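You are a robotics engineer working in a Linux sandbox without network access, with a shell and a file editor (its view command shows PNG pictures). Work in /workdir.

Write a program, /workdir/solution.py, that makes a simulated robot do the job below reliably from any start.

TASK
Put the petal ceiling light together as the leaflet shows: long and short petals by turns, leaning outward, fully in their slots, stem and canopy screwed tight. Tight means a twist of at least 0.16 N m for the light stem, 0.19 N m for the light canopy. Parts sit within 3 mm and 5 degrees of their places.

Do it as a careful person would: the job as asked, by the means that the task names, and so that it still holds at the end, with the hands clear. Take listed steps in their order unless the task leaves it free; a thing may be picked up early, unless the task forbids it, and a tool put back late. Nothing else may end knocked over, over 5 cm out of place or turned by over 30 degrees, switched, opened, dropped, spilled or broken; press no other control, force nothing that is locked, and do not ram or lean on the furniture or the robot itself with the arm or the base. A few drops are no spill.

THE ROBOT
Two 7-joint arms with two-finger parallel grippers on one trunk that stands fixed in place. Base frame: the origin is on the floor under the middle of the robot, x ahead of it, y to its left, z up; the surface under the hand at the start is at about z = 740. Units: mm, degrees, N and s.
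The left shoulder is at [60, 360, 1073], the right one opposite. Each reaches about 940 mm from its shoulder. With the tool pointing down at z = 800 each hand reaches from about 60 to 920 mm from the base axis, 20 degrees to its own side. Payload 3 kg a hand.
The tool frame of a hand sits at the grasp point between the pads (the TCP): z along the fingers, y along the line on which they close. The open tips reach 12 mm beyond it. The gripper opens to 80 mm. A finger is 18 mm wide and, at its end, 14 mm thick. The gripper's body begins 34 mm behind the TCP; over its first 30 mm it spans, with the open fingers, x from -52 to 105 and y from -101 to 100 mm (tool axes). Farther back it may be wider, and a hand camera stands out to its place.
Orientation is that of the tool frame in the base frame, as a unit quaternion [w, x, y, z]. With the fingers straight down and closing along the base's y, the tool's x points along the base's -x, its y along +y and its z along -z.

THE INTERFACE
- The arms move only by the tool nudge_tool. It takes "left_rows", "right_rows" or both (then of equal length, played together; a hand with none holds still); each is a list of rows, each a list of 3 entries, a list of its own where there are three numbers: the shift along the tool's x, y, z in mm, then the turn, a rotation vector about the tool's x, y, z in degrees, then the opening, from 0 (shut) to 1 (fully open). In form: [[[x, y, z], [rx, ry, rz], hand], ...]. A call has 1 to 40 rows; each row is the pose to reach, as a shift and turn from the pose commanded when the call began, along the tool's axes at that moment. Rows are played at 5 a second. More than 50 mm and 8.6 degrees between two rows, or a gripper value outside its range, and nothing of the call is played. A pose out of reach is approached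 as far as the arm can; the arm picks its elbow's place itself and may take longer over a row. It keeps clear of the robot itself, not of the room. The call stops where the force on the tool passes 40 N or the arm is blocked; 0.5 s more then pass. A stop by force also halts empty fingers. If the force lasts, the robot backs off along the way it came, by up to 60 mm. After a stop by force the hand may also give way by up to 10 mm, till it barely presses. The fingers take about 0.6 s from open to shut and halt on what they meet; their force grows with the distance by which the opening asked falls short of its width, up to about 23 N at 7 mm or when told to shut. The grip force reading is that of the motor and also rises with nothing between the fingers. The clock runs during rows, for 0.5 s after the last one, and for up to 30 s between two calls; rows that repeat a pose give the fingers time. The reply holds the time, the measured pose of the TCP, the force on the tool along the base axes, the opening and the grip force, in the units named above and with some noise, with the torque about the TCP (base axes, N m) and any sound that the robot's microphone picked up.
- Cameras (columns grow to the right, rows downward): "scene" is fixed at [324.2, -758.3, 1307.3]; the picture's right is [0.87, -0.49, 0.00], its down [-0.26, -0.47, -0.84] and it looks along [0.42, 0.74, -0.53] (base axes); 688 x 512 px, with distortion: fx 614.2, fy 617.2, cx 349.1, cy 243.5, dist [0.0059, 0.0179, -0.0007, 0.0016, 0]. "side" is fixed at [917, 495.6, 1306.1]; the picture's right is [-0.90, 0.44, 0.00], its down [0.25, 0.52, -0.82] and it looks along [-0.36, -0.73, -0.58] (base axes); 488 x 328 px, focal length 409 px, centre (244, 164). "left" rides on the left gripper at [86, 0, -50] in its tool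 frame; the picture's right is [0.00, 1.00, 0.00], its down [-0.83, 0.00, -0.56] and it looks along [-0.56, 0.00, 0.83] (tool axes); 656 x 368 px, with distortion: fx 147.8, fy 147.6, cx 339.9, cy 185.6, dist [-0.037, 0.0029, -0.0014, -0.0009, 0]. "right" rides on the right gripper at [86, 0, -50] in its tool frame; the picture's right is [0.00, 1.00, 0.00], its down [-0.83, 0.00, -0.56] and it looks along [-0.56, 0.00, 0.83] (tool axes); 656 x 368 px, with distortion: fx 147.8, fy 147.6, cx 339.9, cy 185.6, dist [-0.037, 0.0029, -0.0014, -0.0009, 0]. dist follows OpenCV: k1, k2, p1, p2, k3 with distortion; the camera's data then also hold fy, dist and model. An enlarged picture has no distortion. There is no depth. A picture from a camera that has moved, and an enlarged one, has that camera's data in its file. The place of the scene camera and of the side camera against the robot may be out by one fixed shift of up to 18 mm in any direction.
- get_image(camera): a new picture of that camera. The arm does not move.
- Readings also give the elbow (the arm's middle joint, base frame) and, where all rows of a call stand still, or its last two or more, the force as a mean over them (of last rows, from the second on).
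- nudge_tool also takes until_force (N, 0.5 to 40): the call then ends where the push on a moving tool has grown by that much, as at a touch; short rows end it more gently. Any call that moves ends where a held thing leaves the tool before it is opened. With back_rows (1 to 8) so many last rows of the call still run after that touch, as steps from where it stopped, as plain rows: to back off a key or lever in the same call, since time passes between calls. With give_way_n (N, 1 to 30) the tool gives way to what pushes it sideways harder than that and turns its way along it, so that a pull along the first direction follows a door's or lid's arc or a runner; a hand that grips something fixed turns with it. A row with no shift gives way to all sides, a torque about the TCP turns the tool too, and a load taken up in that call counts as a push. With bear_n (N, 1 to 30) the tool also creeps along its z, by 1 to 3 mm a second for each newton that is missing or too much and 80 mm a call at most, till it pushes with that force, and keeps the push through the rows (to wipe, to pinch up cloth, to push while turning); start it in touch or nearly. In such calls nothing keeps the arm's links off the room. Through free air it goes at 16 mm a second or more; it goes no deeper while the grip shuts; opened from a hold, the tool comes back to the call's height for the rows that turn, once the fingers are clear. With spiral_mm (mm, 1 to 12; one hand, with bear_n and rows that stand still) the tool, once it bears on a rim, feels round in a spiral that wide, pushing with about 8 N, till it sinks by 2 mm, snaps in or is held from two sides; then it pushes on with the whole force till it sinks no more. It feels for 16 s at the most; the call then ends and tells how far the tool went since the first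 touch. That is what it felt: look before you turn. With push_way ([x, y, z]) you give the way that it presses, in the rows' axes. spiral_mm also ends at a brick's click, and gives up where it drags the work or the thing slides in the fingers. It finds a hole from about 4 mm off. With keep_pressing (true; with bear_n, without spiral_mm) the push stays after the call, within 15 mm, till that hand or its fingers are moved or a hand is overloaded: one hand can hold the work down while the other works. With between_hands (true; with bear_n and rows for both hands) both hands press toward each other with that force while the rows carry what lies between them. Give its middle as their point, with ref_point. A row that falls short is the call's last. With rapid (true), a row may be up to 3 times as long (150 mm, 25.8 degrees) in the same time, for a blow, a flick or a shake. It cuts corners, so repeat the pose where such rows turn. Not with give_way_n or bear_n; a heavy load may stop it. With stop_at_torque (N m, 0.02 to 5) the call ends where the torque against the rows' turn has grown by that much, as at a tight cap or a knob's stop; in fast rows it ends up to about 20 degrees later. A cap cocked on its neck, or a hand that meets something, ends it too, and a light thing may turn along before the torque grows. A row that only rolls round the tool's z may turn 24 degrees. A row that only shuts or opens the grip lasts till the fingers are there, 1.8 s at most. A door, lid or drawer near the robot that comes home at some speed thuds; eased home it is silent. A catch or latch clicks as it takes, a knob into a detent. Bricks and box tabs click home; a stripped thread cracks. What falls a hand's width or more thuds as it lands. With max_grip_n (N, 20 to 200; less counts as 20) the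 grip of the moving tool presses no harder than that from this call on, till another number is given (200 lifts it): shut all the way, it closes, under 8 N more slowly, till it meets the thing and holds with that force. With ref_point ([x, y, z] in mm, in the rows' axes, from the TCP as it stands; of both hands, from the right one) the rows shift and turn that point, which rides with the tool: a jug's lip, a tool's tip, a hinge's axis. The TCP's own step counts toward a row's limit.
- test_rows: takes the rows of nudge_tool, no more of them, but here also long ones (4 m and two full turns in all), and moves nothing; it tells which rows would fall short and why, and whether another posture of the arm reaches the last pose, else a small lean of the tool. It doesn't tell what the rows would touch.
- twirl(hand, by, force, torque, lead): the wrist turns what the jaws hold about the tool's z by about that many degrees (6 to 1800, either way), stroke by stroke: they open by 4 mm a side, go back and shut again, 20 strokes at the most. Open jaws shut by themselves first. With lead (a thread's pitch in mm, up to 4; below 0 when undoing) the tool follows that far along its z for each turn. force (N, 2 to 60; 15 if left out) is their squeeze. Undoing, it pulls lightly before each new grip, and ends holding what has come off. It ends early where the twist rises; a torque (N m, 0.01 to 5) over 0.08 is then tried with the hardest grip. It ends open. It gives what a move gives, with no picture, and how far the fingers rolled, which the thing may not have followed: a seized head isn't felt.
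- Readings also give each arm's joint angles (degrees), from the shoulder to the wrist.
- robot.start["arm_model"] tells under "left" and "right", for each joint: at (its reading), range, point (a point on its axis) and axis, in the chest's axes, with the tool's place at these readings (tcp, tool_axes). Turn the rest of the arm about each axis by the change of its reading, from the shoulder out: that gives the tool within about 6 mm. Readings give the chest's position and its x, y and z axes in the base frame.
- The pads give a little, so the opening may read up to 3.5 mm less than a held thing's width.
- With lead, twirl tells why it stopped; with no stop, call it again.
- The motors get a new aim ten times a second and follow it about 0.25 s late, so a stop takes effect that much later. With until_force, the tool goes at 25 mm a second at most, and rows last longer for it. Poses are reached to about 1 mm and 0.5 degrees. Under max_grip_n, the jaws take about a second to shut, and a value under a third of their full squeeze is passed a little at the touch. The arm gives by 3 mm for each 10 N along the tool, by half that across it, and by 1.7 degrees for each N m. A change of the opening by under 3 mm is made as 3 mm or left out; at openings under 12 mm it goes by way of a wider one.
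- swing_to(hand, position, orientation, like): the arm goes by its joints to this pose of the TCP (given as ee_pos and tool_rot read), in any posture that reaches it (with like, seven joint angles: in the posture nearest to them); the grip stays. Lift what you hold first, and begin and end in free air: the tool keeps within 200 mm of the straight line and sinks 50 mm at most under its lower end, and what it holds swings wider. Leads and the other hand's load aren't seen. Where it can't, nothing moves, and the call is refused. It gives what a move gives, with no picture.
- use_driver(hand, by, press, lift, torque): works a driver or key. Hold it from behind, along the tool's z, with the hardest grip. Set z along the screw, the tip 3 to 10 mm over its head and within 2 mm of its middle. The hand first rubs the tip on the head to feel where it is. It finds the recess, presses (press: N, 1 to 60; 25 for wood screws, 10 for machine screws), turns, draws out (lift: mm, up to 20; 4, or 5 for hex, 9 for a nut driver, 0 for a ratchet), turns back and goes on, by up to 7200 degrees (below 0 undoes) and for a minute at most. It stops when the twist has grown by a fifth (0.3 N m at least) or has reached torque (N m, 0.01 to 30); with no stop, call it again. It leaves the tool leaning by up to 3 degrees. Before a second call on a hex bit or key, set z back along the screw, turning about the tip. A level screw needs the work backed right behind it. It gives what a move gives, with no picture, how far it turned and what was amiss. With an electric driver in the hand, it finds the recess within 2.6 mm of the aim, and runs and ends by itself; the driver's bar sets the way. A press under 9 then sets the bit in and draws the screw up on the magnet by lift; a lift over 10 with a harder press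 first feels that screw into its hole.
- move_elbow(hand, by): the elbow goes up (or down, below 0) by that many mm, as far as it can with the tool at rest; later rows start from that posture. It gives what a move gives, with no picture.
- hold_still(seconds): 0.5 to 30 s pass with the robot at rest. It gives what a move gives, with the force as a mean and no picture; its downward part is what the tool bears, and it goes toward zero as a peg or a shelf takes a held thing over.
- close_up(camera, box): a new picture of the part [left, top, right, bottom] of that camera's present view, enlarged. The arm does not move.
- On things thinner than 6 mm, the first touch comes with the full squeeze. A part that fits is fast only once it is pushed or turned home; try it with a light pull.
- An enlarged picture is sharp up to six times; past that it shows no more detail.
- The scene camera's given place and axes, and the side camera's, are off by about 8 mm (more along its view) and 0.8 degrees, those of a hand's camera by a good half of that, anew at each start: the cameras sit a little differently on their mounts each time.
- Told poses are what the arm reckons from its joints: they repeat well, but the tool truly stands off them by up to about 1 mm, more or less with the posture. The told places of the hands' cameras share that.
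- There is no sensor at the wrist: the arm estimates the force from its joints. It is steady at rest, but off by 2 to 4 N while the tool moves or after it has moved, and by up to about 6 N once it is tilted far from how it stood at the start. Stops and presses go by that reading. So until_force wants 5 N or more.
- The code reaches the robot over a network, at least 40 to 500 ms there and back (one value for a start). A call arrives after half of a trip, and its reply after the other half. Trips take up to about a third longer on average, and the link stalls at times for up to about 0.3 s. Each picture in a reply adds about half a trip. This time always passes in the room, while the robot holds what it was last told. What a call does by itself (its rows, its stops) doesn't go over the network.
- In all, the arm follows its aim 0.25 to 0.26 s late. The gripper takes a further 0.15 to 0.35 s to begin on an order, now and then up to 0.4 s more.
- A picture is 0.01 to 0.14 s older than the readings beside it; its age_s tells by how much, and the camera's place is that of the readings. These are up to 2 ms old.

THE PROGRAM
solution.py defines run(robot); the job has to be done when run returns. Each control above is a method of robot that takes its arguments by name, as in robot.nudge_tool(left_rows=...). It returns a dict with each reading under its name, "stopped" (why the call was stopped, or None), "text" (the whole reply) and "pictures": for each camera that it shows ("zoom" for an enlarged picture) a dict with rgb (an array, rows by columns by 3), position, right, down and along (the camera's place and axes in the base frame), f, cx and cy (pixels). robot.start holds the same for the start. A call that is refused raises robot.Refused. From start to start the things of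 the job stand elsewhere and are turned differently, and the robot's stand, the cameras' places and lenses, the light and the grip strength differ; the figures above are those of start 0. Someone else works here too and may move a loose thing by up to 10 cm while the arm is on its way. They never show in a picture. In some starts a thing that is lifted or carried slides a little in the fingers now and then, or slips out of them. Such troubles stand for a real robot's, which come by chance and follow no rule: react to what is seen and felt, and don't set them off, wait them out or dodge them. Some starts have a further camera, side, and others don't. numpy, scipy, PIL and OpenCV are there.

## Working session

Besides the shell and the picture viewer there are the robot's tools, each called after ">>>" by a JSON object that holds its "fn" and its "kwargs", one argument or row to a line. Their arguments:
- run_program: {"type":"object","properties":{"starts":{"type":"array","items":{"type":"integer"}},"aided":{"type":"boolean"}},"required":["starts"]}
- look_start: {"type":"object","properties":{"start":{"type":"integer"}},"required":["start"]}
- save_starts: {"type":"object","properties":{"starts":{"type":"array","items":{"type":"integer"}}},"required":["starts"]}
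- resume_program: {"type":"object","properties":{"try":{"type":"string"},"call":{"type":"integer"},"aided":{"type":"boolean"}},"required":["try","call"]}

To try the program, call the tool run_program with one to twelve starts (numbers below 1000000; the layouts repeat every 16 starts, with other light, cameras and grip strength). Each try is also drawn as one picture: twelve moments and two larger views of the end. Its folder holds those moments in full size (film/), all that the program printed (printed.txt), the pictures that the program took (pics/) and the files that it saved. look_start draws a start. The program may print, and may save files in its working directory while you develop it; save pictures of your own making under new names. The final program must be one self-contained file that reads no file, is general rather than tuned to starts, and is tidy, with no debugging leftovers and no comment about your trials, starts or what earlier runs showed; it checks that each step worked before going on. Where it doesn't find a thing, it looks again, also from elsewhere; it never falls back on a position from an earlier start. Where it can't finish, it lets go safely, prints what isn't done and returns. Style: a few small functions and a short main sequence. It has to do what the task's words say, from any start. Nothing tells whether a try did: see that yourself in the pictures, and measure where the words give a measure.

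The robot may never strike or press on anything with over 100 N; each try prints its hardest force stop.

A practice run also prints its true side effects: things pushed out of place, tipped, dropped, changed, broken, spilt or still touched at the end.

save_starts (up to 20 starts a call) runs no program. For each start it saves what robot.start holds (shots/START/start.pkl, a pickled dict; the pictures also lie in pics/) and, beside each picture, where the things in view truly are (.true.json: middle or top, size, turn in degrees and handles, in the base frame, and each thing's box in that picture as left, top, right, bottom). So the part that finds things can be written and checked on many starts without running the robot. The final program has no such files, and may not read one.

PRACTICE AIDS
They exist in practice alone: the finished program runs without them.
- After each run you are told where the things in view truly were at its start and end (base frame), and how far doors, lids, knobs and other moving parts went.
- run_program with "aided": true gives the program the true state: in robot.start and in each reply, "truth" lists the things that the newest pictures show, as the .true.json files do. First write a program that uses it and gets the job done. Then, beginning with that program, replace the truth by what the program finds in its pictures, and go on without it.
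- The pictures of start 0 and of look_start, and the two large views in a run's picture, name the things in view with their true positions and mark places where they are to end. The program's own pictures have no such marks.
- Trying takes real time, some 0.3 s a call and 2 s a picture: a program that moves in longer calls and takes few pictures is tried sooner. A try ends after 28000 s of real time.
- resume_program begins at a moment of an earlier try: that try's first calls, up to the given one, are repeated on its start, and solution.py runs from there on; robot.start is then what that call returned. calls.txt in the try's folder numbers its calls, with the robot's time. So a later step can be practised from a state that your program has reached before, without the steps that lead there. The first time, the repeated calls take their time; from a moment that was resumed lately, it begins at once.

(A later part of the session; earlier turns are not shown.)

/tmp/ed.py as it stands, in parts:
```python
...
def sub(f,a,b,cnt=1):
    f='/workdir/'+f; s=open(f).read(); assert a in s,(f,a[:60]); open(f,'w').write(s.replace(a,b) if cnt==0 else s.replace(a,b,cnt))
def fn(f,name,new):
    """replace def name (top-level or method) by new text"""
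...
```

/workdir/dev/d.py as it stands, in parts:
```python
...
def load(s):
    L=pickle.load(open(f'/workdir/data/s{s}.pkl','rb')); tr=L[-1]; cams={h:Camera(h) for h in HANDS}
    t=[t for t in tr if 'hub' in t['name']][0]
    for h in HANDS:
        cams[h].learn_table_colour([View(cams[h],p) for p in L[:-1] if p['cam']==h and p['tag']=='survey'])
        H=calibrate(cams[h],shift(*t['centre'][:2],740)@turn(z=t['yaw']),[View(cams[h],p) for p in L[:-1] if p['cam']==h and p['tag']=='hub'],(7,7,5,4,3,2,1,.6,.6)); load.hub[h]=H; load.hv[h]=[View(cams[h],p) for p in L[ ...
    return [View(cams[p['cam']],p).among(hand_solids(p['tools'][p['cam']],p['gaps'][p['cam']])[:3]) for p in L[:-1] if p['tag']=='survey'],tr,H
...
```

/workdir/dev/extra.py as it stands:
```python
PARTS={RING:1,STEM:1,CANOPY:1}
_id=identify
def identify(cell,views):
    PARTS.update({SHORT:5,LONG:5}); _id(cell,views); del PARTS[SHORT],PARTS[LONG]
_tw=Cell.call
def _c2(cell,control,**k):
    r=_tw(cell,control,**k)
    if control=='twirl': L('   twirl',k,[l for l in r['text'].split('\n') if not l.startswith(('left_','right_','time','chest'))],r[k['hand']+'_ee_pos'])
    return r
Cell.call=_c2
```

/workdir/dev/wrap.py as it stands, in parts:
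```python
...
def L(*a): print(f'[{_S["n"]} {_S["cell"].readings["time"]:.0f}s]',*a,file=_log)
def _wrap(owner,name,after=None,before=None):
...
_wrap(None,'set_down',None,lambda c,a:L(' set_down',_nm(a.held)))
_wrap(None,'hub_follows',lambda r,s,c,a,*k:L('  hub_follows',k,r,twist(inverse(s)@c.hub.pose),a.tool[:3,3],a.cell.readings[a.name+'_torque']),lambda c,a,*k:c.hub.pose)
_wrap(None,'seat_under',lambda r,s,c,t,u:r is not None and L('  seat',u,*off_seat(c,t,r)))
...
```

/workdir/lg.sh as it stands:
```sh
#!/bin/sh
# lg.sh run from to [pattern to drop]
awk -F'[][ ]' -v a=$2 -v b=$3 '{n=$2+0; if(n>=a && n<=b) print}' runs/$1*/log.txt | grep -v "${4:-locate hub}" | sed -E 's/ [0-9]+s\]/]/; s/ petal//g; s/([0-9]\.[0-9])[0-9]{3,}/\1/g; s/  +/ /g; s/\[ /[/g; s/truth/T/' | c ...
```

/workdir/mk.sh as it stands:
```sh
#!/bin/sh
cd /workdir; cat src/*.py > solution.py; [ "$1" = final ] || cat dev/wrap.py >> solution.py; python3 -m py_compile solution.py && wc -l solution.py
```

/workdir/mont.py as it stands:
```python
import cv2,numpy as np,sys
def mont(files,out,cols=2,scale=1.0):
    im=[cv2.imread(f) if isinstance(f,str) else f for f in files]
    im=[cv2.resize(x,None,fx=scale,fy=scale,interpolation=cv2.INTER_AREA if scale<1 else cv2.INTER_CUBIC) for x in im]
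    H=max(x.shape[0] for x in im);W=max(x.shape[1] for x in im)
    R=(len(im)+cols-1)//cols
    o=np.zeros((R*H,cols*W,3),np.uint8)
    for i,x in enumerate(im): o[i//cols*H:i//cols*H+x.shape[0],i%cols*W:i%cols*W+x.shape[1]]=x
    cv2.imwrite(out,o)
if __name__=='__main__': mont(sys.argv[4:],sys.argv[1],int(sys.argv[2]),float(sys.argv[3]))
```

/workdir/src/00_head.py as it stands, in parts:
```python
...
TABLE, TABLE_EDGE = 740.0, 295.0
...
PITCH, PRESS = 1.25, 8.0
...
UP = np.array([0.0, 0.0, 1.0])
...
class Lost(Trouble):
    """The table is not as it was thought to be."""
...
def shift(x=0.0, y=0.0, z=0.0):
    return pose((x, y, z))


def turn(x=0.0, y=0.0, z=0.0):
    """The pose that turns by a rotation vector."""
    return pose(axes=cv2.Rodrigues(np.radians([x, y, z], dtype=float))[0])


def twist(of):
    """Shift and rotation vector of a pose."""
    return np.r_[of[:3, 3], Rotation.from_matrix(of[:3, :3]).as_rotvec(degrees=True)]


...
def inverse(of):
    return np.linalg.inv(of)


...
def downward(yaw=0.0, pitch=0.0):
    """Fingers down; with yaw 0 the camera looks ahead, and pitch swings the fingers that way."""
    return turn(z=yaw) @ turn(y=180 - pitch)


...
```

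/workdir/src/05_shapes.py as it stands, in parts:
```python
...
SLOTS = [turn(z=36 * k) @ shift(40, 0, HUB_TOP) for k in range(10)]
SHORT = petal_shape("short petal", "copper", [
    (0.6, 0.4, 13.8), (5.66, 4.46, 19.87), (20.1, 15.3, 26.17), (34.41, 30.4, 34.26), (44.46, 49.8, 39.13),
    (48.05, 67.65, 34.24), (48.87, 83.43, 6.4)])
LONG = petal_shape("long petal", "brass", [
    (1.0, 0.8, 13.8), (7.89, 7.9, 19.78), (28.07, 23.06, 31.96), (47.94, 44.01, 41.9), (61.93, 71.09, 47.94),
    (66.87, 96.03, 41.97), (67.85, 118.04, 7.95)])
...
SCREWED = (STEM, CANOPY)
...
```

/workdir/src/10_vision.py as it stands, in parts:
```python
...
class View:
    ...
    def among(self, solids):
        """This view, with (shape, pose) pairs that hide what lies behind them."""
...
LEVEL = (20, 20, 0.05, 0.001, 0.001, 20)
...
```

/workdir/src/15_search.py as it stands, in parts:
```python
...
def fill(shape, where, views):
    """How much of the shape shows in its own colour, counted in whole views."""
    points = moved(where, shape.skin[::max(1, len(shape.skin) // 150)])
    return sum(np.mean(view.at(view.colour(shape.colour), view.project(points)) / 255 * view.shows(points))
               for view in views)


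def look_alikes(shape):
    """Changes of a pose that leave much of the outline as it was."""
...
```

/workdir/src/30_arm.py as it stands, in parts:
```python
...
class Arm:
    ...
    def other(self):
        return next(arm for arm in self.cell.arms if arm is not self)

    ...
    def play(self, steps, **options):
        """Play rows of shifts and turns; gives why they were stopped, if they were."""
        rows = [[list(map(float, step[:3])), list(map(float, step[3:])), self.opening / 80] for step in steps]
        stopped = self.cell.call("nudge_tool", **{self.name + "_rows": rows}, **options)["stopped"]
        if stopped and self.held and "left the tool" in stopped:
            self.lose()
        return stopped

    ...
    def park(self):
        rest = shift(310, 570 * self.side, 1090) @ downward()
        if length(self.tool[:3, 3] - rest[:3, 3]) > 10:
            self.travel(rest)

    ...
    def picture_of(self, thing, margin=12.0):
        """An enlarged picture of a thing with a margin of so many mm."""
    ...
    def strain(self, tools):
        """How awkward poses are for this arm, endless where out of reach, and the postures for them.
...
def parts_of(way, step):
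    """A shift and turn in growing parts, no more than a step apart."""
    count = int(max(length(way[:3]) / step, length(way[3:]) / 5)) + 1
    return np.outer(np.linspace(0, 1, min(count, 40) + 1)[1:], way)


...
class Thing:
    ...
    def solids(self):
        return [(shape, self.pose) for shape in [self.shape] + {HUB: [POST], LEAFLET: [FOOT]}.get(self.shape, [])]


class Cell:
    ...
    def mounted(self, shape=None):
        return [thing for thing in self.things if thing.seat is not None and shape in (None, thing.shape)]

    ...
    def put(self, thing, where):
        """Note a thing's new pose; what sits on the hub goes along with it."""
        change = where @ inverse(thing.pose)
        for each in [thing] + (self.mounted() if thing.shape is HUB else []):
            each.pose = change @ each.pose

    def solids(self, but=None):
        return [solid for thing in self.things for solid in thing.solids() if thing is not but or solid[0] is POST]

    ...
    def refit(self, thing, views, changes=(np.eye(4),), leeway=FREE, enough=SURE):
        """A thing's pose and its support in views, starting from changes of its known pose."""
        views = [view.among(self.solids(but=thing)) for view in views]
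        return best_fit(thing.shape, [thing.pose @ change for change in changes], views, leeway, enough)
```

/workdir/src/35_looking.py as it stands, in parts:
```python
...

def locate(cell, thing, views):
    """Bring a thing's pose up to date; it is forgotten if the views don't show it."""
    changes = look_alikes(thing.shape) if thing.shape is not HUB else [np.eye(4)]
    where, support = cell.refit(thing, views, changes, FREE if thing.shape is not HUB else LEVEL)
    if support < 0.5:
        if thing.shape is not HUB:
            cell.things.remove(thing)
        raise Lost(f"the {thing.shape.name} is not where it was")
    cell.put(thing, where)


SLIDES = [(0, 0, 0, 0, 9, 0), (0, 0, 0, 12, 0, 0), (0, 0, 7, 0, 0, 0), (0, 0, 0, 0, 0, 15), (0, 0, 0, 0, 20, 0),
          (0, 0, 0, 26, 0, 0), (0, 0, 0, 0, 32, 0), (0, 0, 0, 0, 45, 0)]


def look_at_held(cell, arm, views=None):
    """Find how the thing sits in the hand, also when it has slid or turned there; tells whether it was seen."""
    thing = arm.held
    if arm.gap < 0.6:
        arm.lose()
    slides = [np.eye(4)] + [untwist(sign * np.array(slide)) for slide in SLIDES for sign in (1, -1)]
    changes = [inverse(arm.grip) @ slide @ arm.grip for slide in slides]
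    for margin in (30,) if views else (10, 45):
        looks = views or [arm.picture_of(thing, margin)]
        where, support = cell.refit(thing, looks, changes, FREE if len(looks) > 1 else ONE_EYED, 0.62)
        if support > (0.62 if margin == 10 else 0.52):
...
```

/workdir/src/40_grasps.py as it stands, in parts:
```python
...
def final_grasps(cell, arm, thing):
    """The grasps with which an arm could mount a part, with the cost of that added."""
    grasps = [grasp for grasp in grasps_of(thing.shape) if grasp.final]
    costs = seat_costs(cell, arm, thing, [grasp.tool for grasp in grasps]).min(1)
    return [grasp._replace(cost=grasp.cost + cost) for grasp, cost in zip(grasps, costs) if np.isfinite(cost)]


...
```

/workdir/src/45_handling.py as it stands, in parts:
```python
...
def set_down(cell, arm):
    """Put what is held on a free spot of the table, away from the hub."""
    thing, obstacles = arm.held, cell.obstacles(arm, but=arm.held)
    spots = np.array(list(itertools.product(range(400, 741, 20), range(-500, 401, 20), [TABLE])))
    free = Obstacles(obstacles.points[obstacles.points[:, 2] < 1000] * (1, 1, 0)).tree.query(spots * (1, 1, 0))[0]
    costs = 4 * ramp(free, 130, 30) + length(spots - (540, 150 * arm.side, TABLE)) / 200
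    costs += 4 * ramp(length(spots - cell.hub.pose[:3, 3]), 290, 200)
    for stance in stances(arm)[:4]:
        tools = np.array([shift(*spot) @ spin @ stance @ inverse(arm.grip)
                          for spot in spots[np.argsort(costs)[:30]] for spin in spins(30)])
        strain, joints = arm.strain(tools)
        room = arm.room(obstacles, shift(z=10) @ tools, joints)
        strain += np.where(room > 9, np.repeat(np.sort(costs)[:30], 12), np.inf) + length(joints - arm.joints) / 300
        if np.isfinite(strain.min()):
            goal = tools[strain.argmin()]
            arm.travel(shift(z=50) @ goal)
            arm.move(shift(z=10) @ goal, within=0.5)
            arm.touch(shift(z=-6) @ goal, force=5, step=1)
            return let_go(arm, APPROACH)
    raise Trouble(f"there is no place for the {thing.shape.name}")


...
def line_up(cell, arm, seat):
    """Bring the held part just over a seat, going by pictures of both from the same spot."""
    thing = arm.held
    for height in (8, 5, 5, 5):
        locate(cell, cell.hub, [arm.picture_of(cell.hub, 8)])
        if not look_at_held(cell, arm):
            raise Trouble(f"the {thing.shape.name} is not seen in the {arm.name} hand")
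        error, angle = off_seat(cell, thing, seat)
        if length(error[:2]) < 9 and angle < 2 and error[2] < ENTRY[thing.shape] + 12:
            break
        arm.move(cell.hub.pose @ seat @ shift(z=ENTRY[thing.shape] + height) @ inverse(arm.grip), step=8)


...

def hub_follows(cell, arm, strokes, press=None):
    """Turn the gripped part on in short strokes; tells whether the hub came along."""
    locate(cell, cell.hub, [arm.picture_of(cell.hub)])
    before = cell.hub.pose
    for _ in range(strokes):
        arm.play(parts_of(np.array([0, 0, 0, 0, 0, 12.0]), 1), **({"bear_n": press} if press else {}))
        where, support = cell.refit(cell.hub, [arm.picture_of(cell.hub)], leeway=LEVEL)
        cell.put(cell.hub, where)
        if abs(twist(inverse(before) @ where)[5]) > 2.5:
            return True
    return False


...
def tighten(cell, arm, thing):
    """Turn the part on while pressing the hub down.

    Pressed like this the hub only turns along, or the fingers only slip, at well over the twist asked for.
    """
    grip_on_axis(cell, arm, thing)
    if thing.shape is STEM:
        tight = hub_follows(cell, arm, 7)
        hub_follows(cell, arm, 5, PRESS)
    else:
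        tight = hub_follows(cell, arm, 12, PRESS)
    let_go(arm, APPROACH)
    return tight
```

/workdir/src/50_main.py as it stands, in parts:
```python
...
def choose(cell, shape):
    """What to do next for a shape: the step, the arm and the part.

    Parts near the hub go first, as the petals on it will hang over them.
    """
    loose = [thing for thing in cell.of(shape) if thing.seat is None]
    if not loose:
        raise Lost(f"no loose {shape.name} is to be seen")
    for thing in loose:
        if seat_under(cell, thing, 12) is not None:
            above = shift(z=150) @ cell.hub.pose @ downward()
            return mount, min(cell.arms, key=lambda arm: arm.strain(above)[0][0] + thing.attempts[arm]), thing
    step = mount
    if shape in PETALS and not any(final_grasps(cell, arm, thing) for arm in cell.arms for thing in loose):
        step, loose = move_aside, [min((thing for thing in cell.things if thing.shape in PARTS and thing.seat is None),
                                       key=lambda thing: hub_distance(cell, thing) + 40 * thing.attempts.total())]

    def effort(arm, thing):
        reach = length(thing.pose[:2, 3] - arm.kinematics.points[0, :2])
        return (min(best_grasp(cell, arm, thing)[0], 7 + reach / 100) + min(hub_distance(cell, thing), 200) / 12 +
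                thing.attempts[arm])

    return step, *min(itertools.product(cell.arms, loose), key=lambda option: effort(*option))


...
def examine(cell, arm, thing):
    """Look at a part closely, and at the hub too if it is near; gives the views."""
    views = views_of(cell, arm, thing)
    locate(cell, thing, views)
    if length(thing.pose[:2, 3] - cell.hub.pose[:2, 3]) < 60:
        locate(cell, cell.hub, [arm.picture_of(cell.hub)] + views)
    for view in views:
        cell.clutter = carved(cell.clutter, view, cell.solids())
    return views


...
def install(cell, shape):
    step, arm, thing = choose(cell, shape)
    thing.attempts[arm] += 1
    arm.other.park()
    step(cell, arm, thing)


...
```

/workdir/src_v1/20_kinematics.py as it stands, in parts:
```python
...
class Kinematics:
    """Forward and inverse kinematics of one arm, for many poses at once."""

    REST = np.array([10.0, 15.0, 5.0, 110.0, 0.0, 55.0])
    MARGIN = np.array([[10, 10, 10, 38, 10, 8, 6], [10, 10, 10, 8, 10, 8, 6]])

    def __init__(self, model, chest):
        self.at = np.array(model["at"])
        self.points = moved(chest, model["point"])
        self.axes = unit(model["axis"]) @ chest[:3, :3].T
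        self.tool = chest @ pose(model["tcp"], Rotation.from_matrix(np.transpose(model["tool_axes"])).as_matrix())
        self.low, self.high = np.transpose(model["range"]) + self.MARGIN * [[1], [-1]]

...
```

```bash
cd /workdir/dev && rm extra.py && cat > p.py <<'EOF'
from ed import *
sub('src/20_kinematics.py','[10, 10, 10, 38, 10, 8, 6]','[10, 10, 10, 45, 10, 8, 6]')
fn('src/35_looking.py','locate','''
def locate(cell, thing, views):
    """Bring a thing's pose up to date; it is forgotten if the views don't show it."""
    where, support = cell.refit(thing, views, look_alikes(thing.shape))
    if support < 0.5:
        cell.things.remove(thing)
        raise Lost(f"the {thing.shape.name} is not where it was")
    thing.pose = where


def locate_hub(cell, arm, views=()):
    """Bring the hub's pose up to date. Once its slots are filled, the petals tell how it is turned."""
    hub, petals = cell.hub, cell.mounted(SHORT) + cell.mounted(LONG)
    views, leeway = [arm.picture_of(hub, 8), *views], LEVEL
    if len(petals) == len(SLOTS):
        wide = [arm.picture_of(hub, 70).among([solid for solid in cell.solids() if solid[0] in SCREWED])]
        changes = [hub.pose @ turn(z=angle) @ inverse(hub.pose) for angle in np.arange(-24, 12, 0.5)]
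        change = max(changes, key=lambda change: sum(fill(each.shape, change @ each.pose, wide) for each in petals))
        cell.put(hub, change @ hub.pose)
        leeway = LEVEL[:5] + (0.001,)
    where, support = cell.refit(hub, views, leeway=leeway)
    if support < 0.4:
        raise Lost("the hub is not where it was")
    cell.put(hub, where)
''')
sub('src/45_handling.py','''        locate(cell, cell.hub, [arm.picture_of(cell.hub, 8)])
''','''        locate_hub(cell, arm)
''')
sub('src/50_main.py','locate(cell, cell.hub, [arm.picture_of(cell.hub)] + views)','locate_hub(cell, arm, views)')
fn('src/45_handling.py','hub_follows','''
def hub_follows(cell, arm, strokes, press=None):
    """Turn the gripped part on in short strokes; tells whether the hub came along."""
    locate_hub(cell, arm)
    before = cell.hub.pose
    for _ in range(strokes):
        arm.play(parts_of(np.array([0, 0, 0, 0, 0, 8.0]), 1), **({"bear_n": press} if press else {}))
        locate_hub(cell, arm)
        if twist(inverse(before) @ cell.hub.pose)[5] < (-6 if press else -3):
            return True
    return False
''')
sub('src/45_handling.py','''        tight = hub_follows(cell, arm, 7)
        hub_follows(cell, arm, 5, PRESS)
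    else:
        tight = hub_follows(cell, arm, 12, PRESS)''','''        tight = hub_follows(cell, arm, 10)
        hub_follows(cell, arm, 7, PRESS)
    else:
        tight = hub_follows(cell, arm, 18, PRESS)''')
sub('src/45_handling.py','''    """Put what is held on a free spot of the table, away from the hub."""
    thing, obstacles = arm.held, cell.obstacles(arm, but=arm.held)
''','''    """Put what is held on a free spot away from the hub, within reach of an arm that can mount it."""
    thing, obstacles = arm.held, cell.obstacles(arm, but=arm.held)
    taker = min((arm, arm.other), key=lambda each: not final_grasps(cell, each, thing))
''')
sub('src/45_handling.py','''(540, 150 * arm.side, TABLE)) / 200
''','''(540, 150 * taker.side, TABLE)) / 200
    costs += taker.strain(np.array([shift(*spot + 190 * UP) @ downward() for spot in spots]))[0].clip(0, 20)
    costs += arm.strain(np.array([shift(*spot + 100 * UP) @ downward() for spot in spots]))[0].clip(0, 20)
''')
sub('src/50_main.py','''    thing.attempts[arm] += 1
    arm.other.park()
    step(cell, arm, thing)
''','''    thing.attempts[arm] += 5
    arm.other.park()
    step(cell, arm, thing)
    thing.attempts[arm] -= 4
''')
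sub('src/50_main.py','40 * thing.attempts.total()','20 * thing.attempts.total()')
sub('dev/wrap.py','''_wrap(None,'hub_follows',''','''def _yaws(c):
    T=c.readings.get('truth') or []
    return ' '.join(f"{x['name'].split()[-1][:3]}{x.get('yaw',0):.0f}" for x in T if any(k in x['name'] for k in('hub','stem','canopy')))
_wrap(None,'locate_hub',lambda r,P,c,a,v=():L('  locate hub',twist(inverse(P)@c.hub.pose)[[0,1,5]],f'yaw{twist(c.hub.pose)[5]:.1f} s{_S["sup"]:.2f}',_yaws(c) if len(c.mounted())>10 else ''),lambda c,a,v=():c.hub.pose)
_wrap(None,'hub_follows',''')
EOF
python3 p.py && cd .. && ./mk.sh && python3 - <<'EOF'
import json
print(json.load(open('/workdir/shots/3/pics/000_scene.true.json')).__repr__()[:1200])
EOF
ls runs | tail -5
```

```text
1997 solution.py
{'time_s': 0.0, 'things': [{'name': 'ceiling light hub', 'centre': [688.0, -16.0, 772.0], 'size': [104.0, 104.0, 64.0], 'yaw': -91.0, 'tilt': 0, 'foot_top_z': [740.0, 804.0], 'box': [259, 302, 321, 353]}, {'name': 'long brass petal', 'centre': [548.0, -193.0, 746.0], 'size': [71.0, 48.0, 138.0], 'yaw': 83.0, 'tilt': 120, 'foot_top_z': [681.0, 812.0], 'box': [303, 230, 337, 279]}, {'name': 'long brass petal', 'centre': [668.0, -166.0, 746.0], 'size': [71.0, 48.0, 138.0], 'yaw': 10.0, 'tilt': 120, 'foot_top_z': [681.0, 812.0], 'box': [231, 259, 301, 298]}, {'name': 'long brass petal', 'centre': [711.0, -274.0, 813.0], 'size': [71.0, 48.0, 138.0], 'yaw': -88.0, 'tilt': 3, 'foot_top_z': [742.0, 884.0], 'box': [203, 188, 236, 259]}, {'name': 'long brass petal', 'centre': [773.0, -272.0, 813.0], 'size': [71.0, 48.0, 138.0], 'yaw': -88.0, 'tilt': 3, 'foot_top_z': [742.0, 884.0], 'box': [171, 195, 206, 270]}, {'name': 'long brass petal', 'centre': [835.0, -269.0, 813.0], 'size': [71.0, 48.0, 138.0], 'yaw': -88.0, 'tilt':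 3, 'foot_top_z': [742.0, 884.0], 'box': [137, 205, 173, 280]}, {'name': 'short copper petal', 'centre': [807.0, 229.0, 773.0], 'size': [52.0, 39.0, 104.0], 'yaw': -120.0, 
019_start2
020_start33
020_start35
020_start36
020_start38
```

>>> {"fn": "run_program", "kwargs": {
  "starts": [49,50,56,57,48,51,60],
  "aided": true
}}

```text
start 49: the program ran to its end; ended at 1181 s after 634 calls; force stops 0; side effects: light petal04 is still touched; picture: runs/021_start49/film.png
truly, at the start (base frame, mm): ceiling light hub middle [597.0, -24.0, 772.0], turned -98.0 degrees; long brass petal middle [519.0, -331.0, 746.0], turned 97.0 degrees; long brass petal middle [674.0, -198.0, 767.0], turned -171.0 degrees; long brass petal middle [735.0, -292.0, 813.0], turned -90.0 degrees; long brass petal middle [797.0, -292.0, 813.0], turned -90.0 degrees; long brass petal middle [782.0, -442.0, 746.0], turned 56.0 degrees; short copper petal middle [803.0, 180.0, 797.0], turned 98.0 degrees; short copper petal middle [742.0, 171.0, 797.0], turned 98.0 degrees; short copper petal middle [681.0, 162.0, 797.0], turned 98.0 degrees; short copper petal middle [740.0, 42.0, 748.0], turned 120.0 degrees; short copper petal middle [552.0, 163.0, 773.0], turned -54.0 degrees; opal light ring middle [733.0, -103.0, 755.0], turned -4.0 degrees; light stem middle [840.0, -80.0, 817.0], turned 90.0 degrees; light canopy middle [840.0, -160.0, 766.0], turned 90.0 degrees; copper petal block middle [680.0, 164.0, 751.0], turned 98.0 degrees; miniature lamp middle [685.0, 275.0, 757.0], turned -94.0 degrees
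truly, at the end (base frame, mm): ceiling light hub middle [597.0, -24.0, 772.0], turned -98.0 degrees; long brass petal middle [672.0, -10.0, 818.0], turned 10.0 degrees; long brass petal middle [529.0, 9.0, 818.0], turned 154.0 degrees; long brass petal middle [544.0, -79.0, 818.0], turned -134.0 degrees; long brass petal middle [607.0, 51.0, 818.0], turned 82.0 degrees; long brass petal middle [452.0, -217.0, 922.0], turned -47.0 degrees; short copper petal middle [566.0, 34.0, 801.0], turned 118.0 degrees; short copper petal middle [588.0, -89.0, 801.0], turned -98.0 degrees; short copper petal middle [532.0, -36.0, 801.0], turned -170.0 degrees; short copper petal middle [643.0, 24.0, 801.0], turned 46.0 degrees; short copper petal middle [657.0, -53.0, 801.0], turned -26.0 degrees; opal light ring middle [597.0, -23.0, 781.0], turned 125.0 degrees; light stem middle [840.0, -80.0, 817.0], turned 90.0 degrees; light canopy middle [840.0, -160.0, 766.0], turned 90.0 degrees; brass petal block middle [735.0, -285.0, 751.0], turned -90.0 degrees; light parts board middle [840.0, -80.0, 749.0], turned -90.0 degrees
 'too many'

calls 634 t1181 cpu248 mem375 [1, 5, 4, 0, 0] ['326:the short petal is not seen in the left hand', '634:the left arm has no clear way', '634:the left arm has no clear way', '634:the left arm has no clear way', '634:the left arm has no clear way', '634:the left arm has no clear way', '634:the left arm has no clear way', '634:the left arm has no clear way']

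start 50: the program ran to its end; ended at 2078 s after 1044 calls; force stops 0; side effects: none; picture: runs/021_start50/film.png
truly, at the start (base frame, mm): ceiling light hub middle [590.0, -123.0, 772.0], turned 21.0 degrees; long brass petal middle [460.0, -277.0, 756.0], turned 115.0 degrees; long brass petal middle [599.0, -461.0, 748.0], turned -135.0 degrees; long brass petal middle [706.0, -303.0, 746.0], turned -172.0 degrees; long brass petal middle [775.0, -396.0, 813.0], turned -85.0 degrees; long brass petal middle [837.0, -390.0, 813.0], turned -85.0 degrees; short copper petal middle [779.0, 24.0, 797.0], turned 85.0 degrees; short copper petal middle [690.0, -103.0, 746.0], turned -67.0 degrees; short copper petal middle [656.0, 35.0, 797.0], turned 85.0 degrees; short copper petal middle [594.0, 40.0, 797.0], turned 85.0 degrees; short copper petal middle [478.0, 72.0, 746.0], turned -106.0 degrees; opal light ring middle [833.0, -111.0, 763.0], turned 92.0 degrees; light stem middle [836.0, -191.0, 817.0], turned 92.0 degrees; light canopy middle [840.0, -258.0, 766.0], turned -156.0 degrees; copper petal block middle [656.0, 37.0, 751.0], turned 85.0 degrees; miniature lamp middle [685.0, 175.0, 757.0], turned -94.0 degrees
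truly, at the end (base frame, mm): ceiling light hub middle [590.0, -123.0, 772.0], turned 21.0 degrees; long brass petal middle [631.0, -59.0, 818.0], turned 57.0 degrees; long brass petal middle [594.0, -199.0, 818.0], turned -87.0 degrees; long brass petal middle [519.0, -150.0, 818.0], turned -159.0 degrees; long brass petal middle [664.0, -143.0, 818.0], turned -15.0 degrees; long brass petal middle [542.0, -64.0, 818.0], turned 129.0 degrees; short copper petal middle [652.0, -99.0, 801.0], turned 21.0 degrees; short copper petal middle [526.0, -106.0, 801.0], turned 165.0 degrees; short copper petal middle [587.0, -57.0, 801.0], turned 93.0 degrees; short copper petal middle [632.0, -174.0, 801.0], turned -51.0 degrees; short copper petal middle [554.0, -178.0, 801.0], turned -123.0 degrees; opal light ring middle [590.0, -123.0, 781.0], turned -91.0 degrees; light stem middle [590.0, -123.0, 865.0], turned 2.0 degrees; light canopy middle [840.0, -258.0, 766.0], turned -156.0 degrees; copper petal block middle [656.0, 38.0, 751.0], turned 85.0 degrees; miniature plant middle [755.0, 165.0, 764.0], turned -83.0 degrees
 'too many'

calls 1044 t2078 cpu337 mem375 [1, 5, 5, 0, 0] ['537:the long petal is not where it was', '788:the stem is not seen in the left hand', '845:the stem is not where it was', '884:no loose stem is to be seen', '924:no loose stem is to be seen', '964:no loose stem is to be seen', '1004:no loose stem is to be seen', '1044:no loose stem is to be seen']

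start 56: the program ran to its end; ended at 1662 s after 883 calls; force stops 0; side effects: light petal00 is still touched; picture: runs/021_start56/film.png
truly, at the start (base frame, mm): ceiling light hub middle [578.0, -37.0, 772.0], turned -71.0 degrees; long brass petal middle [595.0, -325.0, 747.0], turned -145.0 degrees; long brass petal middle [570.0, -274.0, 813.0], turned -84.0 degrees; long brass petal middle [631.0, -267.0, 813.0], turned -84.0 degrees; long brass petal middle [800.0, -410.0, 746.0], turned -12.0 degrees; long brass petal middle [755.0, -254.0, 813.0], turned -84.0 degrees; short copper petal middle [809.0, 172.0, 797.0], turned 90.0 degrees; short copper petal middle [675.0, 65.0, 746.0], turned 31.0 degrees; short copper petal middle [685.0, 172.0, 797.0], turned 90.0 degrees; short copper petal middle [623.0, 172.0, 797.0], turned 90.0 degrees; short copper petal middle [453.0, 137.0, 746.0], turned -93.0 degrees; opal light ring middle [696.0, -101.0, 755.0], turned 12.0 degrees; light stem middle [790.0, -30.0, 817.0], turned 90.0 degrees; light canopy middle [790.0, -110.0, 766.0], turned 90.0 degrees; miniature lamp middle [635.0, 325.0, 757.0], turned -94.0 degrees; miniature plant middle [705.0, 315.0, 764.0], turned -83.0 degrees
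truly, at the end (base frame, mm): ceiling light hub middle [578.0, -36.0, 772.0], turned -71.0 degrees; long brass petal middle [470.0, 306.0, 754.0], turned -34.0 degrees; long brass petal middle [639.0, 9.0, 818.0], turned 37.0 degrees; long brass petal middle [502.0, -37.0, 818.0], turned -179.0 degrees; long brass petal middle [553.0, 36.0, 818.0], turned 109.0 degrees; long brass petal middle [555.0, -109.0, 818.0], turned -107.0 degrees; short copper petal middle [524.0, 1.0, 801.0], turned 145.0 degrees; short copper petal middle [599.0, -99.0, 801.0], turned -71.0 degrees; short copper petal middle [525.0, -76.0, 801.0], turned -143.0 degrees; short copper petal middle [598.0, 26.0, 801.0], turned 73.0 degrees; short copper petal middle [644.0, -35.0, 801.0], turned 1.0 degrees; opal light ring middle [578.0, -36.0, 781.0], turned -76.0 degrees; light stem middle [790.0, -30.0, 817.0], turned 90.0 degrees; light canopy middle [790.0, -110.0, 766.0], turned 90.0 degrees; miniature yellow cushion middle [565.0, 425.0, 753.0], turned -91.0 degrees; miniature lamp middle [635.0, 325.0, 757.0], turned -94.0 degrees
 'too many'

calls 883 t1662 cpu278 mem369 [1, 5, 4, 0, 0] ['390:the long petal is not seen in the right hand', '416:the long petal is not seen in the right hand', '421:the right arm falls short', '422:the long petal is not in the right hand', '486:the long petal is not seen in the right hand', '816:the long petal is not seen in the left hand', '831:the long petal is not where it was', '883:the long petal is not in the left hand']

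start 57: the program ran to its end; ended at 2004 s after 1081 calls; force stops 0; side effects: none; picture: runs/021_start57/film.png
truly, at the start (base frame, mm): ceiling light hub middle [555.0, -32.0, 772.0], turned 11.0 degrees; long brass petal middle [414.0, -184.0, 746.0], turned 121.0 degrees; long brass petal middle [623.0, -192.0, 813.0], turned -90.0 degrees; long brass petal middle [659.0, -46.0, 748.0], turned -110.0 degrees; long brass petal middle [747.0, -192.0, 813.0], turned -90.0 degrees; long brass petal middle [733.0, -341.0, 746.0], turned -131.0 degrees; short copper petal middle [855.0, 322.0, 746.0], turned 176.0 degrees; short copper petal middle [723.0, 211.0, 797.0], turned 92.0 degrees; short copper petal middle [651.0, 112.0, 746.0], turned -45.0 degrees; short copper petal middle [552.0, 94.0, 746.0], turned -26.0 degrees; short copper petal middle [456.0, 155.0, 746.0], turned -124.0 degrees; opal light ring middle [517.0, 323.0, 755.0], turned 55.0 degrees; light stem middle [790.0, 20.0, 817.0], turned 90.0 degrees; light canopy middle [774.0, -79.0, 766.0], turned 177.0 degrees; miniature lamp middle [635.0, 375.0, 757.0], turned -94.0 degrees; copper petal block middle [661.0, 212.0, 751.0], turned 92.0 degrees
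truly, at the end (base frame, mm): ceiling light hub middle [555.0, -32.0, 772.0], turned 11.0 degrees; long brass petal middle [545.0, -107.0, 818.0], turned -97.0 degrees; long brass petal middle [518.0, 35.0, 818.0], turned 119.0 degrees; long brass petal middle [607.0, 24.0, 818.0], turned 47.0 degrees; long brass petal middle [624.0, -64.0, 818.0], turned -25.0 degrees; long brass petal middle [480.0, -46.0, 818.0], turned -169.0 degrees; short copper petal middle [495.0, -4.0, 801.0], turned 155.0 degrees; short copper petal middle [510.0, -80.0, 801.0], turned -133.0 degrees; short copper petal middle [620.0, -20.0, 801.0], turned 11.0 degrees; short copper petal middle [587.0, -89.0, 801.0], turned -61.0 degrees; short copper petal middle [564.0, 34.0, 801.0], turned 83.0 degrees; opal light ring middle [555.0, -31.0, 781.0], turned 157.0 degrees; light stem middle [613.0, -300.0, 751.0], turned 78.0 degrees; light canopy middle [774.0, -79.0, 766.0], turned 177.0 degrees; brass petal block middle [685.0, -185.0, 751.0], turned -90.0 degrees; light parts board middle [790.0, 20.0, 749.0], turned -90.0 degrees
 'too many'

calls 1081 t2004 cpu364 mem367 [1, 5, 5, 0, 0] ['480:the long petal is not seen in the right hand', '872:the stem is not seen in the left hand', '909:the stem is not seen in the right hand', '953:the stem is not seen in the right hand', '966:the stem is not where it was', '1020:the stem is not in the right hand', '1079:the stem is not in the right hand', '1081:the right arm has no clear way']

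start 48: the program ran to its end; ended at 2207 s after 1055 calls; force stops 0; side effects: light petal04 is still touched; picture: runs/021_start48/film.png
truly, at the start (base frame, mm): ceiling light hub middle [644.0, -115.0, 772.0], turned 76.0 degrees; long brass petal middle [551.0, -275.0, 746.0], turned -162.0 degrees; long brass petal middle [578.0, -435.0, 813.0], turned -83.0 degrees; long brass petal middle [721.0, -270.0, 746.0], turned 125.0 degrees; long brass petal middle [701.0, -420.0, 813.0], turned -83.0 degrees; long brass petal middle [763.0, -412.0, 813.0], turned -83.0 degrees; short copper petal middle [798.0, 116.0, 751.0], turned 39.0 degrees; short copper petal middle [747.0, 22.0, 797.0], turned 90.0 degrees; short copper petal middle [702.0, 171.0, 746.0], turned -155.0 degrees; short copper petal middle [655.0, 119.0, 746.0], turned 151.0 degrees; short copper petal middle [503.0, -10.0, 746.0], turned -78.0 degrees; opal light ring middle [482.0, -194.0, 755.0], turned 76.0 degrees; light stem middle [790.0, -180.0, 817.0], turned 90.0 degrees; light canopy middle [790.0, -260.0, 766.0], turned 90.0 degrees; miniature lamp middle [635.0, 175.0, 757.0], turned -94.0 degrees; miniature plant middle [700.0, 199.0, 764.0], turned -89.0 degrees
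truly, at the end (base frame, mm): ceiling light hub middle [644.0, -115.0, 772.0], turned 76.0 degrees; long brass petal middle [568.0, -120.0, 818.0], turned -176.0 degrees; long brass petal middle [702.0, -66.0, 818.0], turned 40.0 degrees; long brass petal middle [625.0, -189.0, 818.0], turned -104.0 degrees; long brass petal middle [616.0, -44.0, 818.0], turned 112.0 degrees; long brass petal middle [480.0, -200.0, 920.0], turned 85.0 degrees; short copper petal middle [710.0, -111.0, 801.0], turned 4.0 degrees; short copper petal middle [660.0, -51.0, 801.0], turned 76.0 degrees; short copper petal middle [593.0, -157.0, 801.0], turned -140.0 degrees; short copper petal middle [669.0, -176.0, 801.0], turned -68.0 degrees; short copper petal middle [588.0, -81.0, 801.0], turned 148.0 degrees; opal light ring middle [645.0, -115.0, 781.0], turned -161.0 degrees; light stem middle [790.0, -180.0, 817.0], turned 90.0 degrees; light canopy middle [790.0, -260.0, 766.0], turned 90.0 degrees; copper petal block middle [685.0, 25.0, 751.0], turned 90.0 degrees; brass petal block middle [639.0, -422.0, 751.0], turned -83.0 degrees
 'too many'

calls 1055 t2206 cpu311 mem393 [1, 5, 4, 0, 0] ['180:the left arm has no clear way', '330:the short petal does not go in', '719:the long petal is not seen in the right hand', '774:the long petal is not seen in the right hand', '979:the long petal is not seen in the right hand', '1055:the left arm has no clear way', '1055:the left arm has no clear way', '1055:the left arm has no clear way']

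start 51: the program ran to its end; ended at 1389 s after 636 calls; force stops 0; side effects: light petal01 is still touched; picture: runs/021_start51/film.png
truly, at the start (base frame, mm): ceiling light hub middle [688.0, -16.0, 772.0], turned -91.0 degrees; long brass petal middle [548.0, -193.0, 746.0], turned 83.0 degrees; long brass petal middle [668.0, -166.0, 746.0], turned 10.0 degrees; long brass petal middle [711.0, -274.0, 813.0], turned -88.0 degrees; long brass petal middle [773.0, -271.0, 813.0], turned -88.0 degrees; long brass petal middle [835.0, -269.0, 813.0], turned -88.0 degrees; short copper petal middle [807.0, 230.0, 773.0], turned -120.0 degrees; short copper petal middle [735.0, 75.0, 748.0], turned -36.0 degrees; short copper petal middle [717.0, 216.0, 797.0], turned 84.0 degrees; short copper petal middle [655.0, 222.0, 797.0], turned 84.0 degrees; short copper petal middle [591.0, 283.0, 751.0], turned 52.0 degrees; opal light ring middle [575.0, 44.0, 755.0], turned 65.0 degrees; light stem middle [840.0, -30.0, 817.0], turned 90.0 degrees; light canopy middle [821.0, -122.0, 766.0], turned -135.0 degrees; brass petal block middle [711.0, -266.0, 751.0], turned -88.0 degrees; miniature lamp middle [685.0, 325.0, 757.0], turned -94.0 degrees
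truly, at the end (base frame, mm): ceiling light hub middle [688.0, -16.0, 772.0], turned -91.0 degrees; long brass petal middle [548.0, -193.0, 746.0], turned 83.0 degrees; long brass petal middle [725.0, 42.0, 843.0], turned 54.0 degrees; long brass petal middle [644.0, 47.0, 818.0], turned 125.0 degrees; long brass petal middle [616.0, -39.0, 818.0], turned -163.0 degrees; long brass petal middle [422.0, -24.0, 748.0], turned -45.0 degrees; short copper petal middle [726.0, -70.0, 801.0], turned -55.0 degrees; short copper petal middle [649.0, -69.0, 801.0], turned -127.0 degrees; short copper petal middle [689.0, 50.0, 801.0], turned 89.0 degrees; short copper petal middle [626.0, 6.0, 801.0], turned 161.0 degrees; short copper petal middle [751.0, 4.0, 801.0], turned 17.0 degrees; opal light ring middle [688.0, -15.0, 781.0], turned 5.0 degrees; light stem middle [840.0, -30.0, 817.0], turned 90.0 degrees; light canopy middle [821.0, -122.0, 766.0], turned -135.0 degrees; light parts board middle [840.0, -30.0, 749.0], turned -90.0 degrees; copper petal block middle [717.0, 218.0, 751.0], turned 84.0 degrees
 'too many'

calls 636 t1386 cpu282 mem383 [1, 5, 2, 0, 0] ['570:the long petal is not seen in the right hand', '636:the long petal is not seen in the left hand', '636:the left arm has no clear way', '636:the left arm has no clear way', '636:the left arm has no clear way', '636:the left arm has no clear way', '636:the left arm has no clear way', '636:the left arm has no clear way']

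start 60: the program ran to its end; ended at 2011 s after 1067 calls; force stops 0; side effects: none; picture: runs/021_start60/film.png
truly, at the start (base frame, mm): ceiling light hub middle [672.0, 61.0, 772.0], turned 17.0 degrees; long brass petal middle [548.0, -285.0, 746.0], turned 145.0 degrees; long brass petal middle [619.0, -128.0, 764.0], turned -142.0 degrees; long brass petal middle [655.0, -204.0, 813.0], turned -93.0 degrees; long brass petal middle [716.0, -207.0, 813.0], turned -93.0 degrees; long brass petal middle [778.0, -211.0, 813.0], turned -93.0 degrees; short copper petal middle [846.0, 314.0, 746.0], turned 165.0 degrees; short copper petal middle [745.0, 342.0, 748.0], turned 142.0 degrees; short copper petal middle [691.0, 165.0, 748.0], turned -139.0 degrees; short copper petal middle [451.0, 77.0, 746.0], turned -36.0 degrees; short copper petal middle [519.0, 193.0, 748.0], turned 133.0 degrees; opal light ring middle [790.0, 100.0, 763.0], turned 90.0 degrees; light stem middle [790.0, 20.0, 817.0], turned 90.0 degrees; light canopy middle [790.0, -60.0, 766.0], turned 90.0 degrees; miniature lamp middle [635.0, 375.0, 757.0], turned -94.0 degrees; copper petal block middle [685.0, 225.0, 751.0], turned 90.0 degrees
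truly, at the end (base frame, mm): ceiling light hub middle [672.0, 61.0, 772.0], turned 17.0 degrees; long brass petal middle [718.0, 122.0, 818.0], turned 53.0 degrees; long brass petal middle [605.0, -409.0, 746.0], turned 33.0 degrees; long brass petal middle [599.0, 39.0, 818.0], turned -163.0 degrees; long brass petal middle [628.0, 123.0, 818.0], turned 125.0 degrees; long brass petal middle [671.0, -15.0, 818.0], turned -91.0 degrees; short copper petal middle [735.0, 81.0, 801.0], turned 17.0 degrees; short copper petal middle [710.0, 7.0, 801.0], turned -55.0 degrees; short copper petal middle [673.0, 127.0, 801.0], turned 89.0 degrees; short copper petal middle [632.0, 8.0, 801.0], turned -127.0 degrees; short copper petal middle [609.0, 82.0, 801.0], turned 161.0 degrees; opal light ring middle [672.0, 61.0, 781.0], turned 32.0 degrees; light stem middle [399.0, -41.0, 809.0], turned 60.0 degrees; light canopy middle [790.0, -60.0, 766.0], turned 90.0 degrees; brass petal block middle [622.0, -190.0, 751.0], turned -92.0 degrees; light parts board middle [790.0, 20.0, 749.0], turned -90.0 degrees
 'too many'

calls 1067 t2011 cpu347 mem344 [1, 5, 4, 0, 0] ['472:the left arm has no clear way', '492:the right arm has no clear way', '534:the short petal cannot be looked at', '574:the short petal cannot be passed to the other hand', '917:the long petal is not where it was', '1028:the long petal is not seen in the right hand', '1049:the long petal is not in the right hand', '1067:the right arm has no clear way']
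```

```bash
cd /workdir && for s in 49 50 56 57 48 51 60; do echo "== $s"; grep -h TROUBLE runs/021_start$s/log.txt | cut -c1-170 | uniq; done
```

```text
== 49
[326 625s] TROUBLE Trouble the short petal is not seen in the left hand @ install mount bring hand_over meet
[634 1181s] TROUBLE Lost the left arm has no clear way @ install mount bring insert travel
[634 1181s] TROUBLE Lost the left arm has no clear way @ _run_code empty_hands set_down travel
== 50
[537 917s] TROUBLE Lost the long petal is not where it was @ install mount examine locate
[788 1382s] TROUBLE Trouble the stem is not seen in the left hand @ install mount bring insert line_up
[845 1711s] TROUBLE Lost the stem is not where it was @ install mount examine locate
[884 1766s] TROUBLE Lost no loose stem is to be seen @ _run_code install choose
[924 1844s] TROUBLE Lost no loose stem is to be seen @ _run_code install choose
[964 1922s] TROUBLE Lost no loose stem is to be seen @ _run_code install choose
[1004 1999s] TROUBLE Lost no loose stem is to be seen @ _run_code install choose
[1044 2078s] TROUBLE Lost no loose stem is to be seen @ _run_code install choose
== 56
[390 727s] TROUBLE Trouble the long petal is not seen in the right hand @ install mount bring insert line_up
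[416 791s] TROUBLE Trouble the long petal is not seen in the right hand @ install mount bring insert line_up
[421 804s] TROUBLE Trouble the right arm falls short @ empty_hands set_down travel move
[422 809s] TROUBLE Lost the long petal is not in the right hand @ empty_hands set_down travel follow play lose
[486 942s] TROUBLE Trouble the long petal is not seen in the right hand @ install mount bring insert line_up
[816 1528s] TROUBLE Trouble the long petal is not seen in the left hand @ install mount bring insert line_up
[831 1564s] TROUBLE Lost the long petal is not where it was @ install mount examine locate
[883 1662s] TROUBLE Lost the long petal is not in the left hand @ install mount bring pick move follow play lose
== 57
[480 850s] TROUBLE Trouble the long petal is not seen in the right hand @ install mount bring insert line_up
[872 1602s] TROUBLE Trouble the stem is not seen in the left hand @ install mount bring insert line_up
[909 1673s] TROUBLE Trouble the stem is not seen in the right hand @ install mount bring insert line_up
[953 1736s] TROUBLE Trouble the stem is not seen in the right hand @ install mount bring insert line_up
[966 1766s] TROUBLE Lost the stem is not where it was @ install mount examine locate
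[1020 1871s] TROUBLE Lost the stem is not in the right hand @ install mount bring pick look_at_held lose
[1079 2000s] TROUBLE Lost the stem is not in the right hand @ install mount bring pick look_at_held lose
[1081 2004s] TROUBLE Lost the right arm has no clear way @ _run_code take_stock take_stock survey travel
== 48
[180 423s] TROUBLE Lost the left arm has no clear way @ install mount bring hand_over meet travel
[330 664s] TROUBLE Trouble the short petal does not go in @ install mount bring insert
[719 1475s] TROUBLE Trouble the long petal is not seen in the right hand @ install mount bring insert line_up
[774 1600s] TROUBLE Trouble the long petal is not seen in the right hand @ install mount bring insert line_up
[979 2005s] TROUBLE Trouble the long petal is not seen in the right hand @ install mount bring insert line_up
[1055 2206s] TROUBLE Lost the left arm has no clear way @ install mount bring hand_over meet travel
== 51
[570 1237s] TROUBLE Trouble the long petal is not seen in the right hand @ install mount bring insert line_up
[636 1386s] TROUBLE Trouble the long petal is not seen in the left hand @ install mount bring insert line_up
[636 1386s] TROUBLE Lost the left arm has no clear way @ _run_code empty_hands set_down travel
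== 60
[472 878s] TROUBLE Lost the left arm has no clear way @ install mount bring pick drag travel
[492 918s] TROUBLE Lost the right arm has no clear way @ _run_code take_stock take_stock survey travel
[534 1007s] TROUBLE Trouble the short petal cannot be looked at @ install mount examine views_of
[574 1101s] TROUBLE Trouble the short petal cannot be passed to the other hand @ install mount bring hand_over plan_hand_over
[917 1718s] TROUBLE Lost the long petal is not where it was @ install mount examine locate
[1028 1938s] TROUBLE Trouble the long petal is not seen in the right hand @ install mount bring insert line_up
[1049 1987s] TROUBLE Lost the long petal is not in the right hand @ install mount bring pick move follow play lose
[1067 2011s] TROUBLE Lost the right arm has no clear way @ _run_code take_stock take_stock survey travel
```

```bash
cd /workdir && ./lg.sh 021_start56 350 490
```

```text
[351] held right 0 True [0.4 0.3 0.3 0.4 -0.1 -0.1] s0.85 gap2.6 T[-0. -1.4 -0.1]
[351] lined [-0.4 0.7 23.2] 0.2
[356] touch left [0.7 0.1 -21.7] [0.0, -0.8, 1.0]
[359] held right 0 True [-0.1 -0.1 -0. -0.3 0.1 -0. ] s0.79 gap2.6 T[-0.6 -1.7 -0.5]
[359] lined [-6.9 -2. 20.7] 0.7
[364] touch left [0.5 0. -6.1] [-0.2, -0.4, 1.1]
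[364] inserted [-0.1 0.3 0.3] 0.4 0.0
[370] locate short[644 -33 801] [1.4 0.5 -1.1 -0.3 2.1 0.3] s0.98 T[0.3 -1.7 0.1]
[371] seat 1.5 [-0.3 0.4 0.1] 2.3
[371] done [('ri', 1), ('sh', 5), ('lo', 0), ('st', 0), ('ca', 0)] cpu143
[371] INSTALL long
[371] chose mount long[631 -265 813] right
[375] locate long[631 -265 813] [0.1 0. 0.1 0. -0.2 -0.1] s0.89 T[-0.4 -2.1 0.3]
[375] grasp Fw2/22@107 tilt6 c0.0 0.1
[378] locate long[631 -266 813] [0.6 -0.2 0.4 0.3 -0. 0.3] s0.87 T[-0.3 -1.5 -0.1]
[382] touch left [0.4 -0.5 -1. ] [-0.5, -0.5, 1.1]
[383] closed right 2.9 [-0.6, -1.0, 0.7]
[386] held right 0 True [-0.7 -0.1 0.2 -0.1 -0.1 0.3] s0.77 gap2.6 T[0.3 -1.4 -0.2]
[390] held right 0 False [0. -0. 0. 0. 0. 0.] s0.39 gap2.6 T[1.2 -1.2 0. ]
[390] TROUBLE Trouble the long is not seen in the right hand @ install mount bring insert line_up
[390] set_down long[639 -78 870]
[397] touch left [0.5 -0.4 -0.9] [-1.5, 1.4, 4.0]
[399] INSTALL long
[399] chose mount long[570 -271 812] right
[403] locate long[568 -272 813] [0.3 -2.2 0.8 2.3 -0. 0.6] s0.91 T[0.2 -2.1 0. ]
[403] grasp Fw2/22@107 tilt6 c0.0 0.2
[406] locate long[568 -272 813] [0.3 0.1 0.1 -0.2 -0. -0.3] s0.92 T[0.1 -1.8 -0.1]
[408] touch left [-0.5 -0. 0. ] [-0.6, -1.0, 0.6]
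[409] closed right 2.9 [-0.7, -1.9, 0.5]
[412] held right 0 True [-0.9 0.1 0.4 -0. -0.3 -0.3] s0.81 gap2.9 T[0.2 -2.1 0.2]
[416] held right 0 False [0. -0. -0. 0. -0. -0.] s0.46 gap2.9 T[1.6 -1.7 0.1]
[416] TROUBLE Trouble the long is not seen in the right hand @ install mount bring insert line_up
[416] set_down long[636 -77 869]
[421] TROUBLE Trouble the right arm falls short @ empty_hands set_down travel move
[421] short [351.6 242.9 838.5] [0.8 -0.2 -0.5] [-137.6 -66.1 51.8 3.6 8.1 -9.9] [69.2 28.3 3.6 97.6 -57.7 73.7 -76.9] [72.8 45.6 5.1 9
[421] set_down long[430 161 964]
[422] stop nudge_tool ['right_rows'] stopped in row 19 (right hand): the held thing left the tool; the commanded pose is now the measur
[422] TROUBLE Lost the long is not in the right hand @ empty_hands set_down travel follow play lose
[463] stock cpu15 hub:1 rack:2 board:1 leaflet:2 ring:1 stem:1 canopy:1 short:5 long:5 clutter 64683
[463] stem[788 -29 819] canopy[790 -108 766] long[800 -409 746] long[595 -323 747] long[755 -251 812] long[503 -506 756] long[317 172 7
[463] INSTALL long
[463] chose mount long[755 -251 812] right
[470] locate long[755 -251 812] [0.1 -0. 0.4 0.5 -0.1 0.4] s0.90 T[0.4 -2.5 0.5]
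[470] grasp Fw2/22@107 tilt6 c0.0 0.1
[474] locate long[755 -252 813] [0.2 0. 0.2 -0. -0.1 -0.1] s0.79 T[0.4 -2.3 0.3]
[478] touch left [-0.3 -0.6 -0.6] [-1.8, -0.9, 0.7]
[479] closed right 2.9 [-1.9, -1.6, 0.1]
[482] held right 0 True [-1.1 0.8 0.9 -0.1 -0.4 -0.2] s0.77 gap2.9 T[-0.1 -2. 0.3]
[486] held right 0 False [0. 0. 0. 0. -0. -0.] s0.48 gap2.9 T[1.5 -0.9 -0.6]
[486] TROUBLE Trouble the long is not seen in the right hand @ install mount bring insert line_up
[486] set_down long[638 -77 871]
```

```bash
cd /workdir && ls runs/021_start56/o | sed -n '1,400p' | awk -F_ '$1>=386 && $1<=390' ; python3 mont.py v/a.png 3 1 runs/021_start56/o/0389_lo.jpg runs/021_start56/o/0390_lo.jpg runs/021_start48/o/0718_lo.jpg runs/021_start51/o/0569_lo.jpg runs/021_start50/o/0787_st.jpg runs/021_start57/o/0908_st.jpg
```

```text
0386_lo.jpg
0388_hu.jpg
0389_lo.jpg
0390_lo.jpg
```

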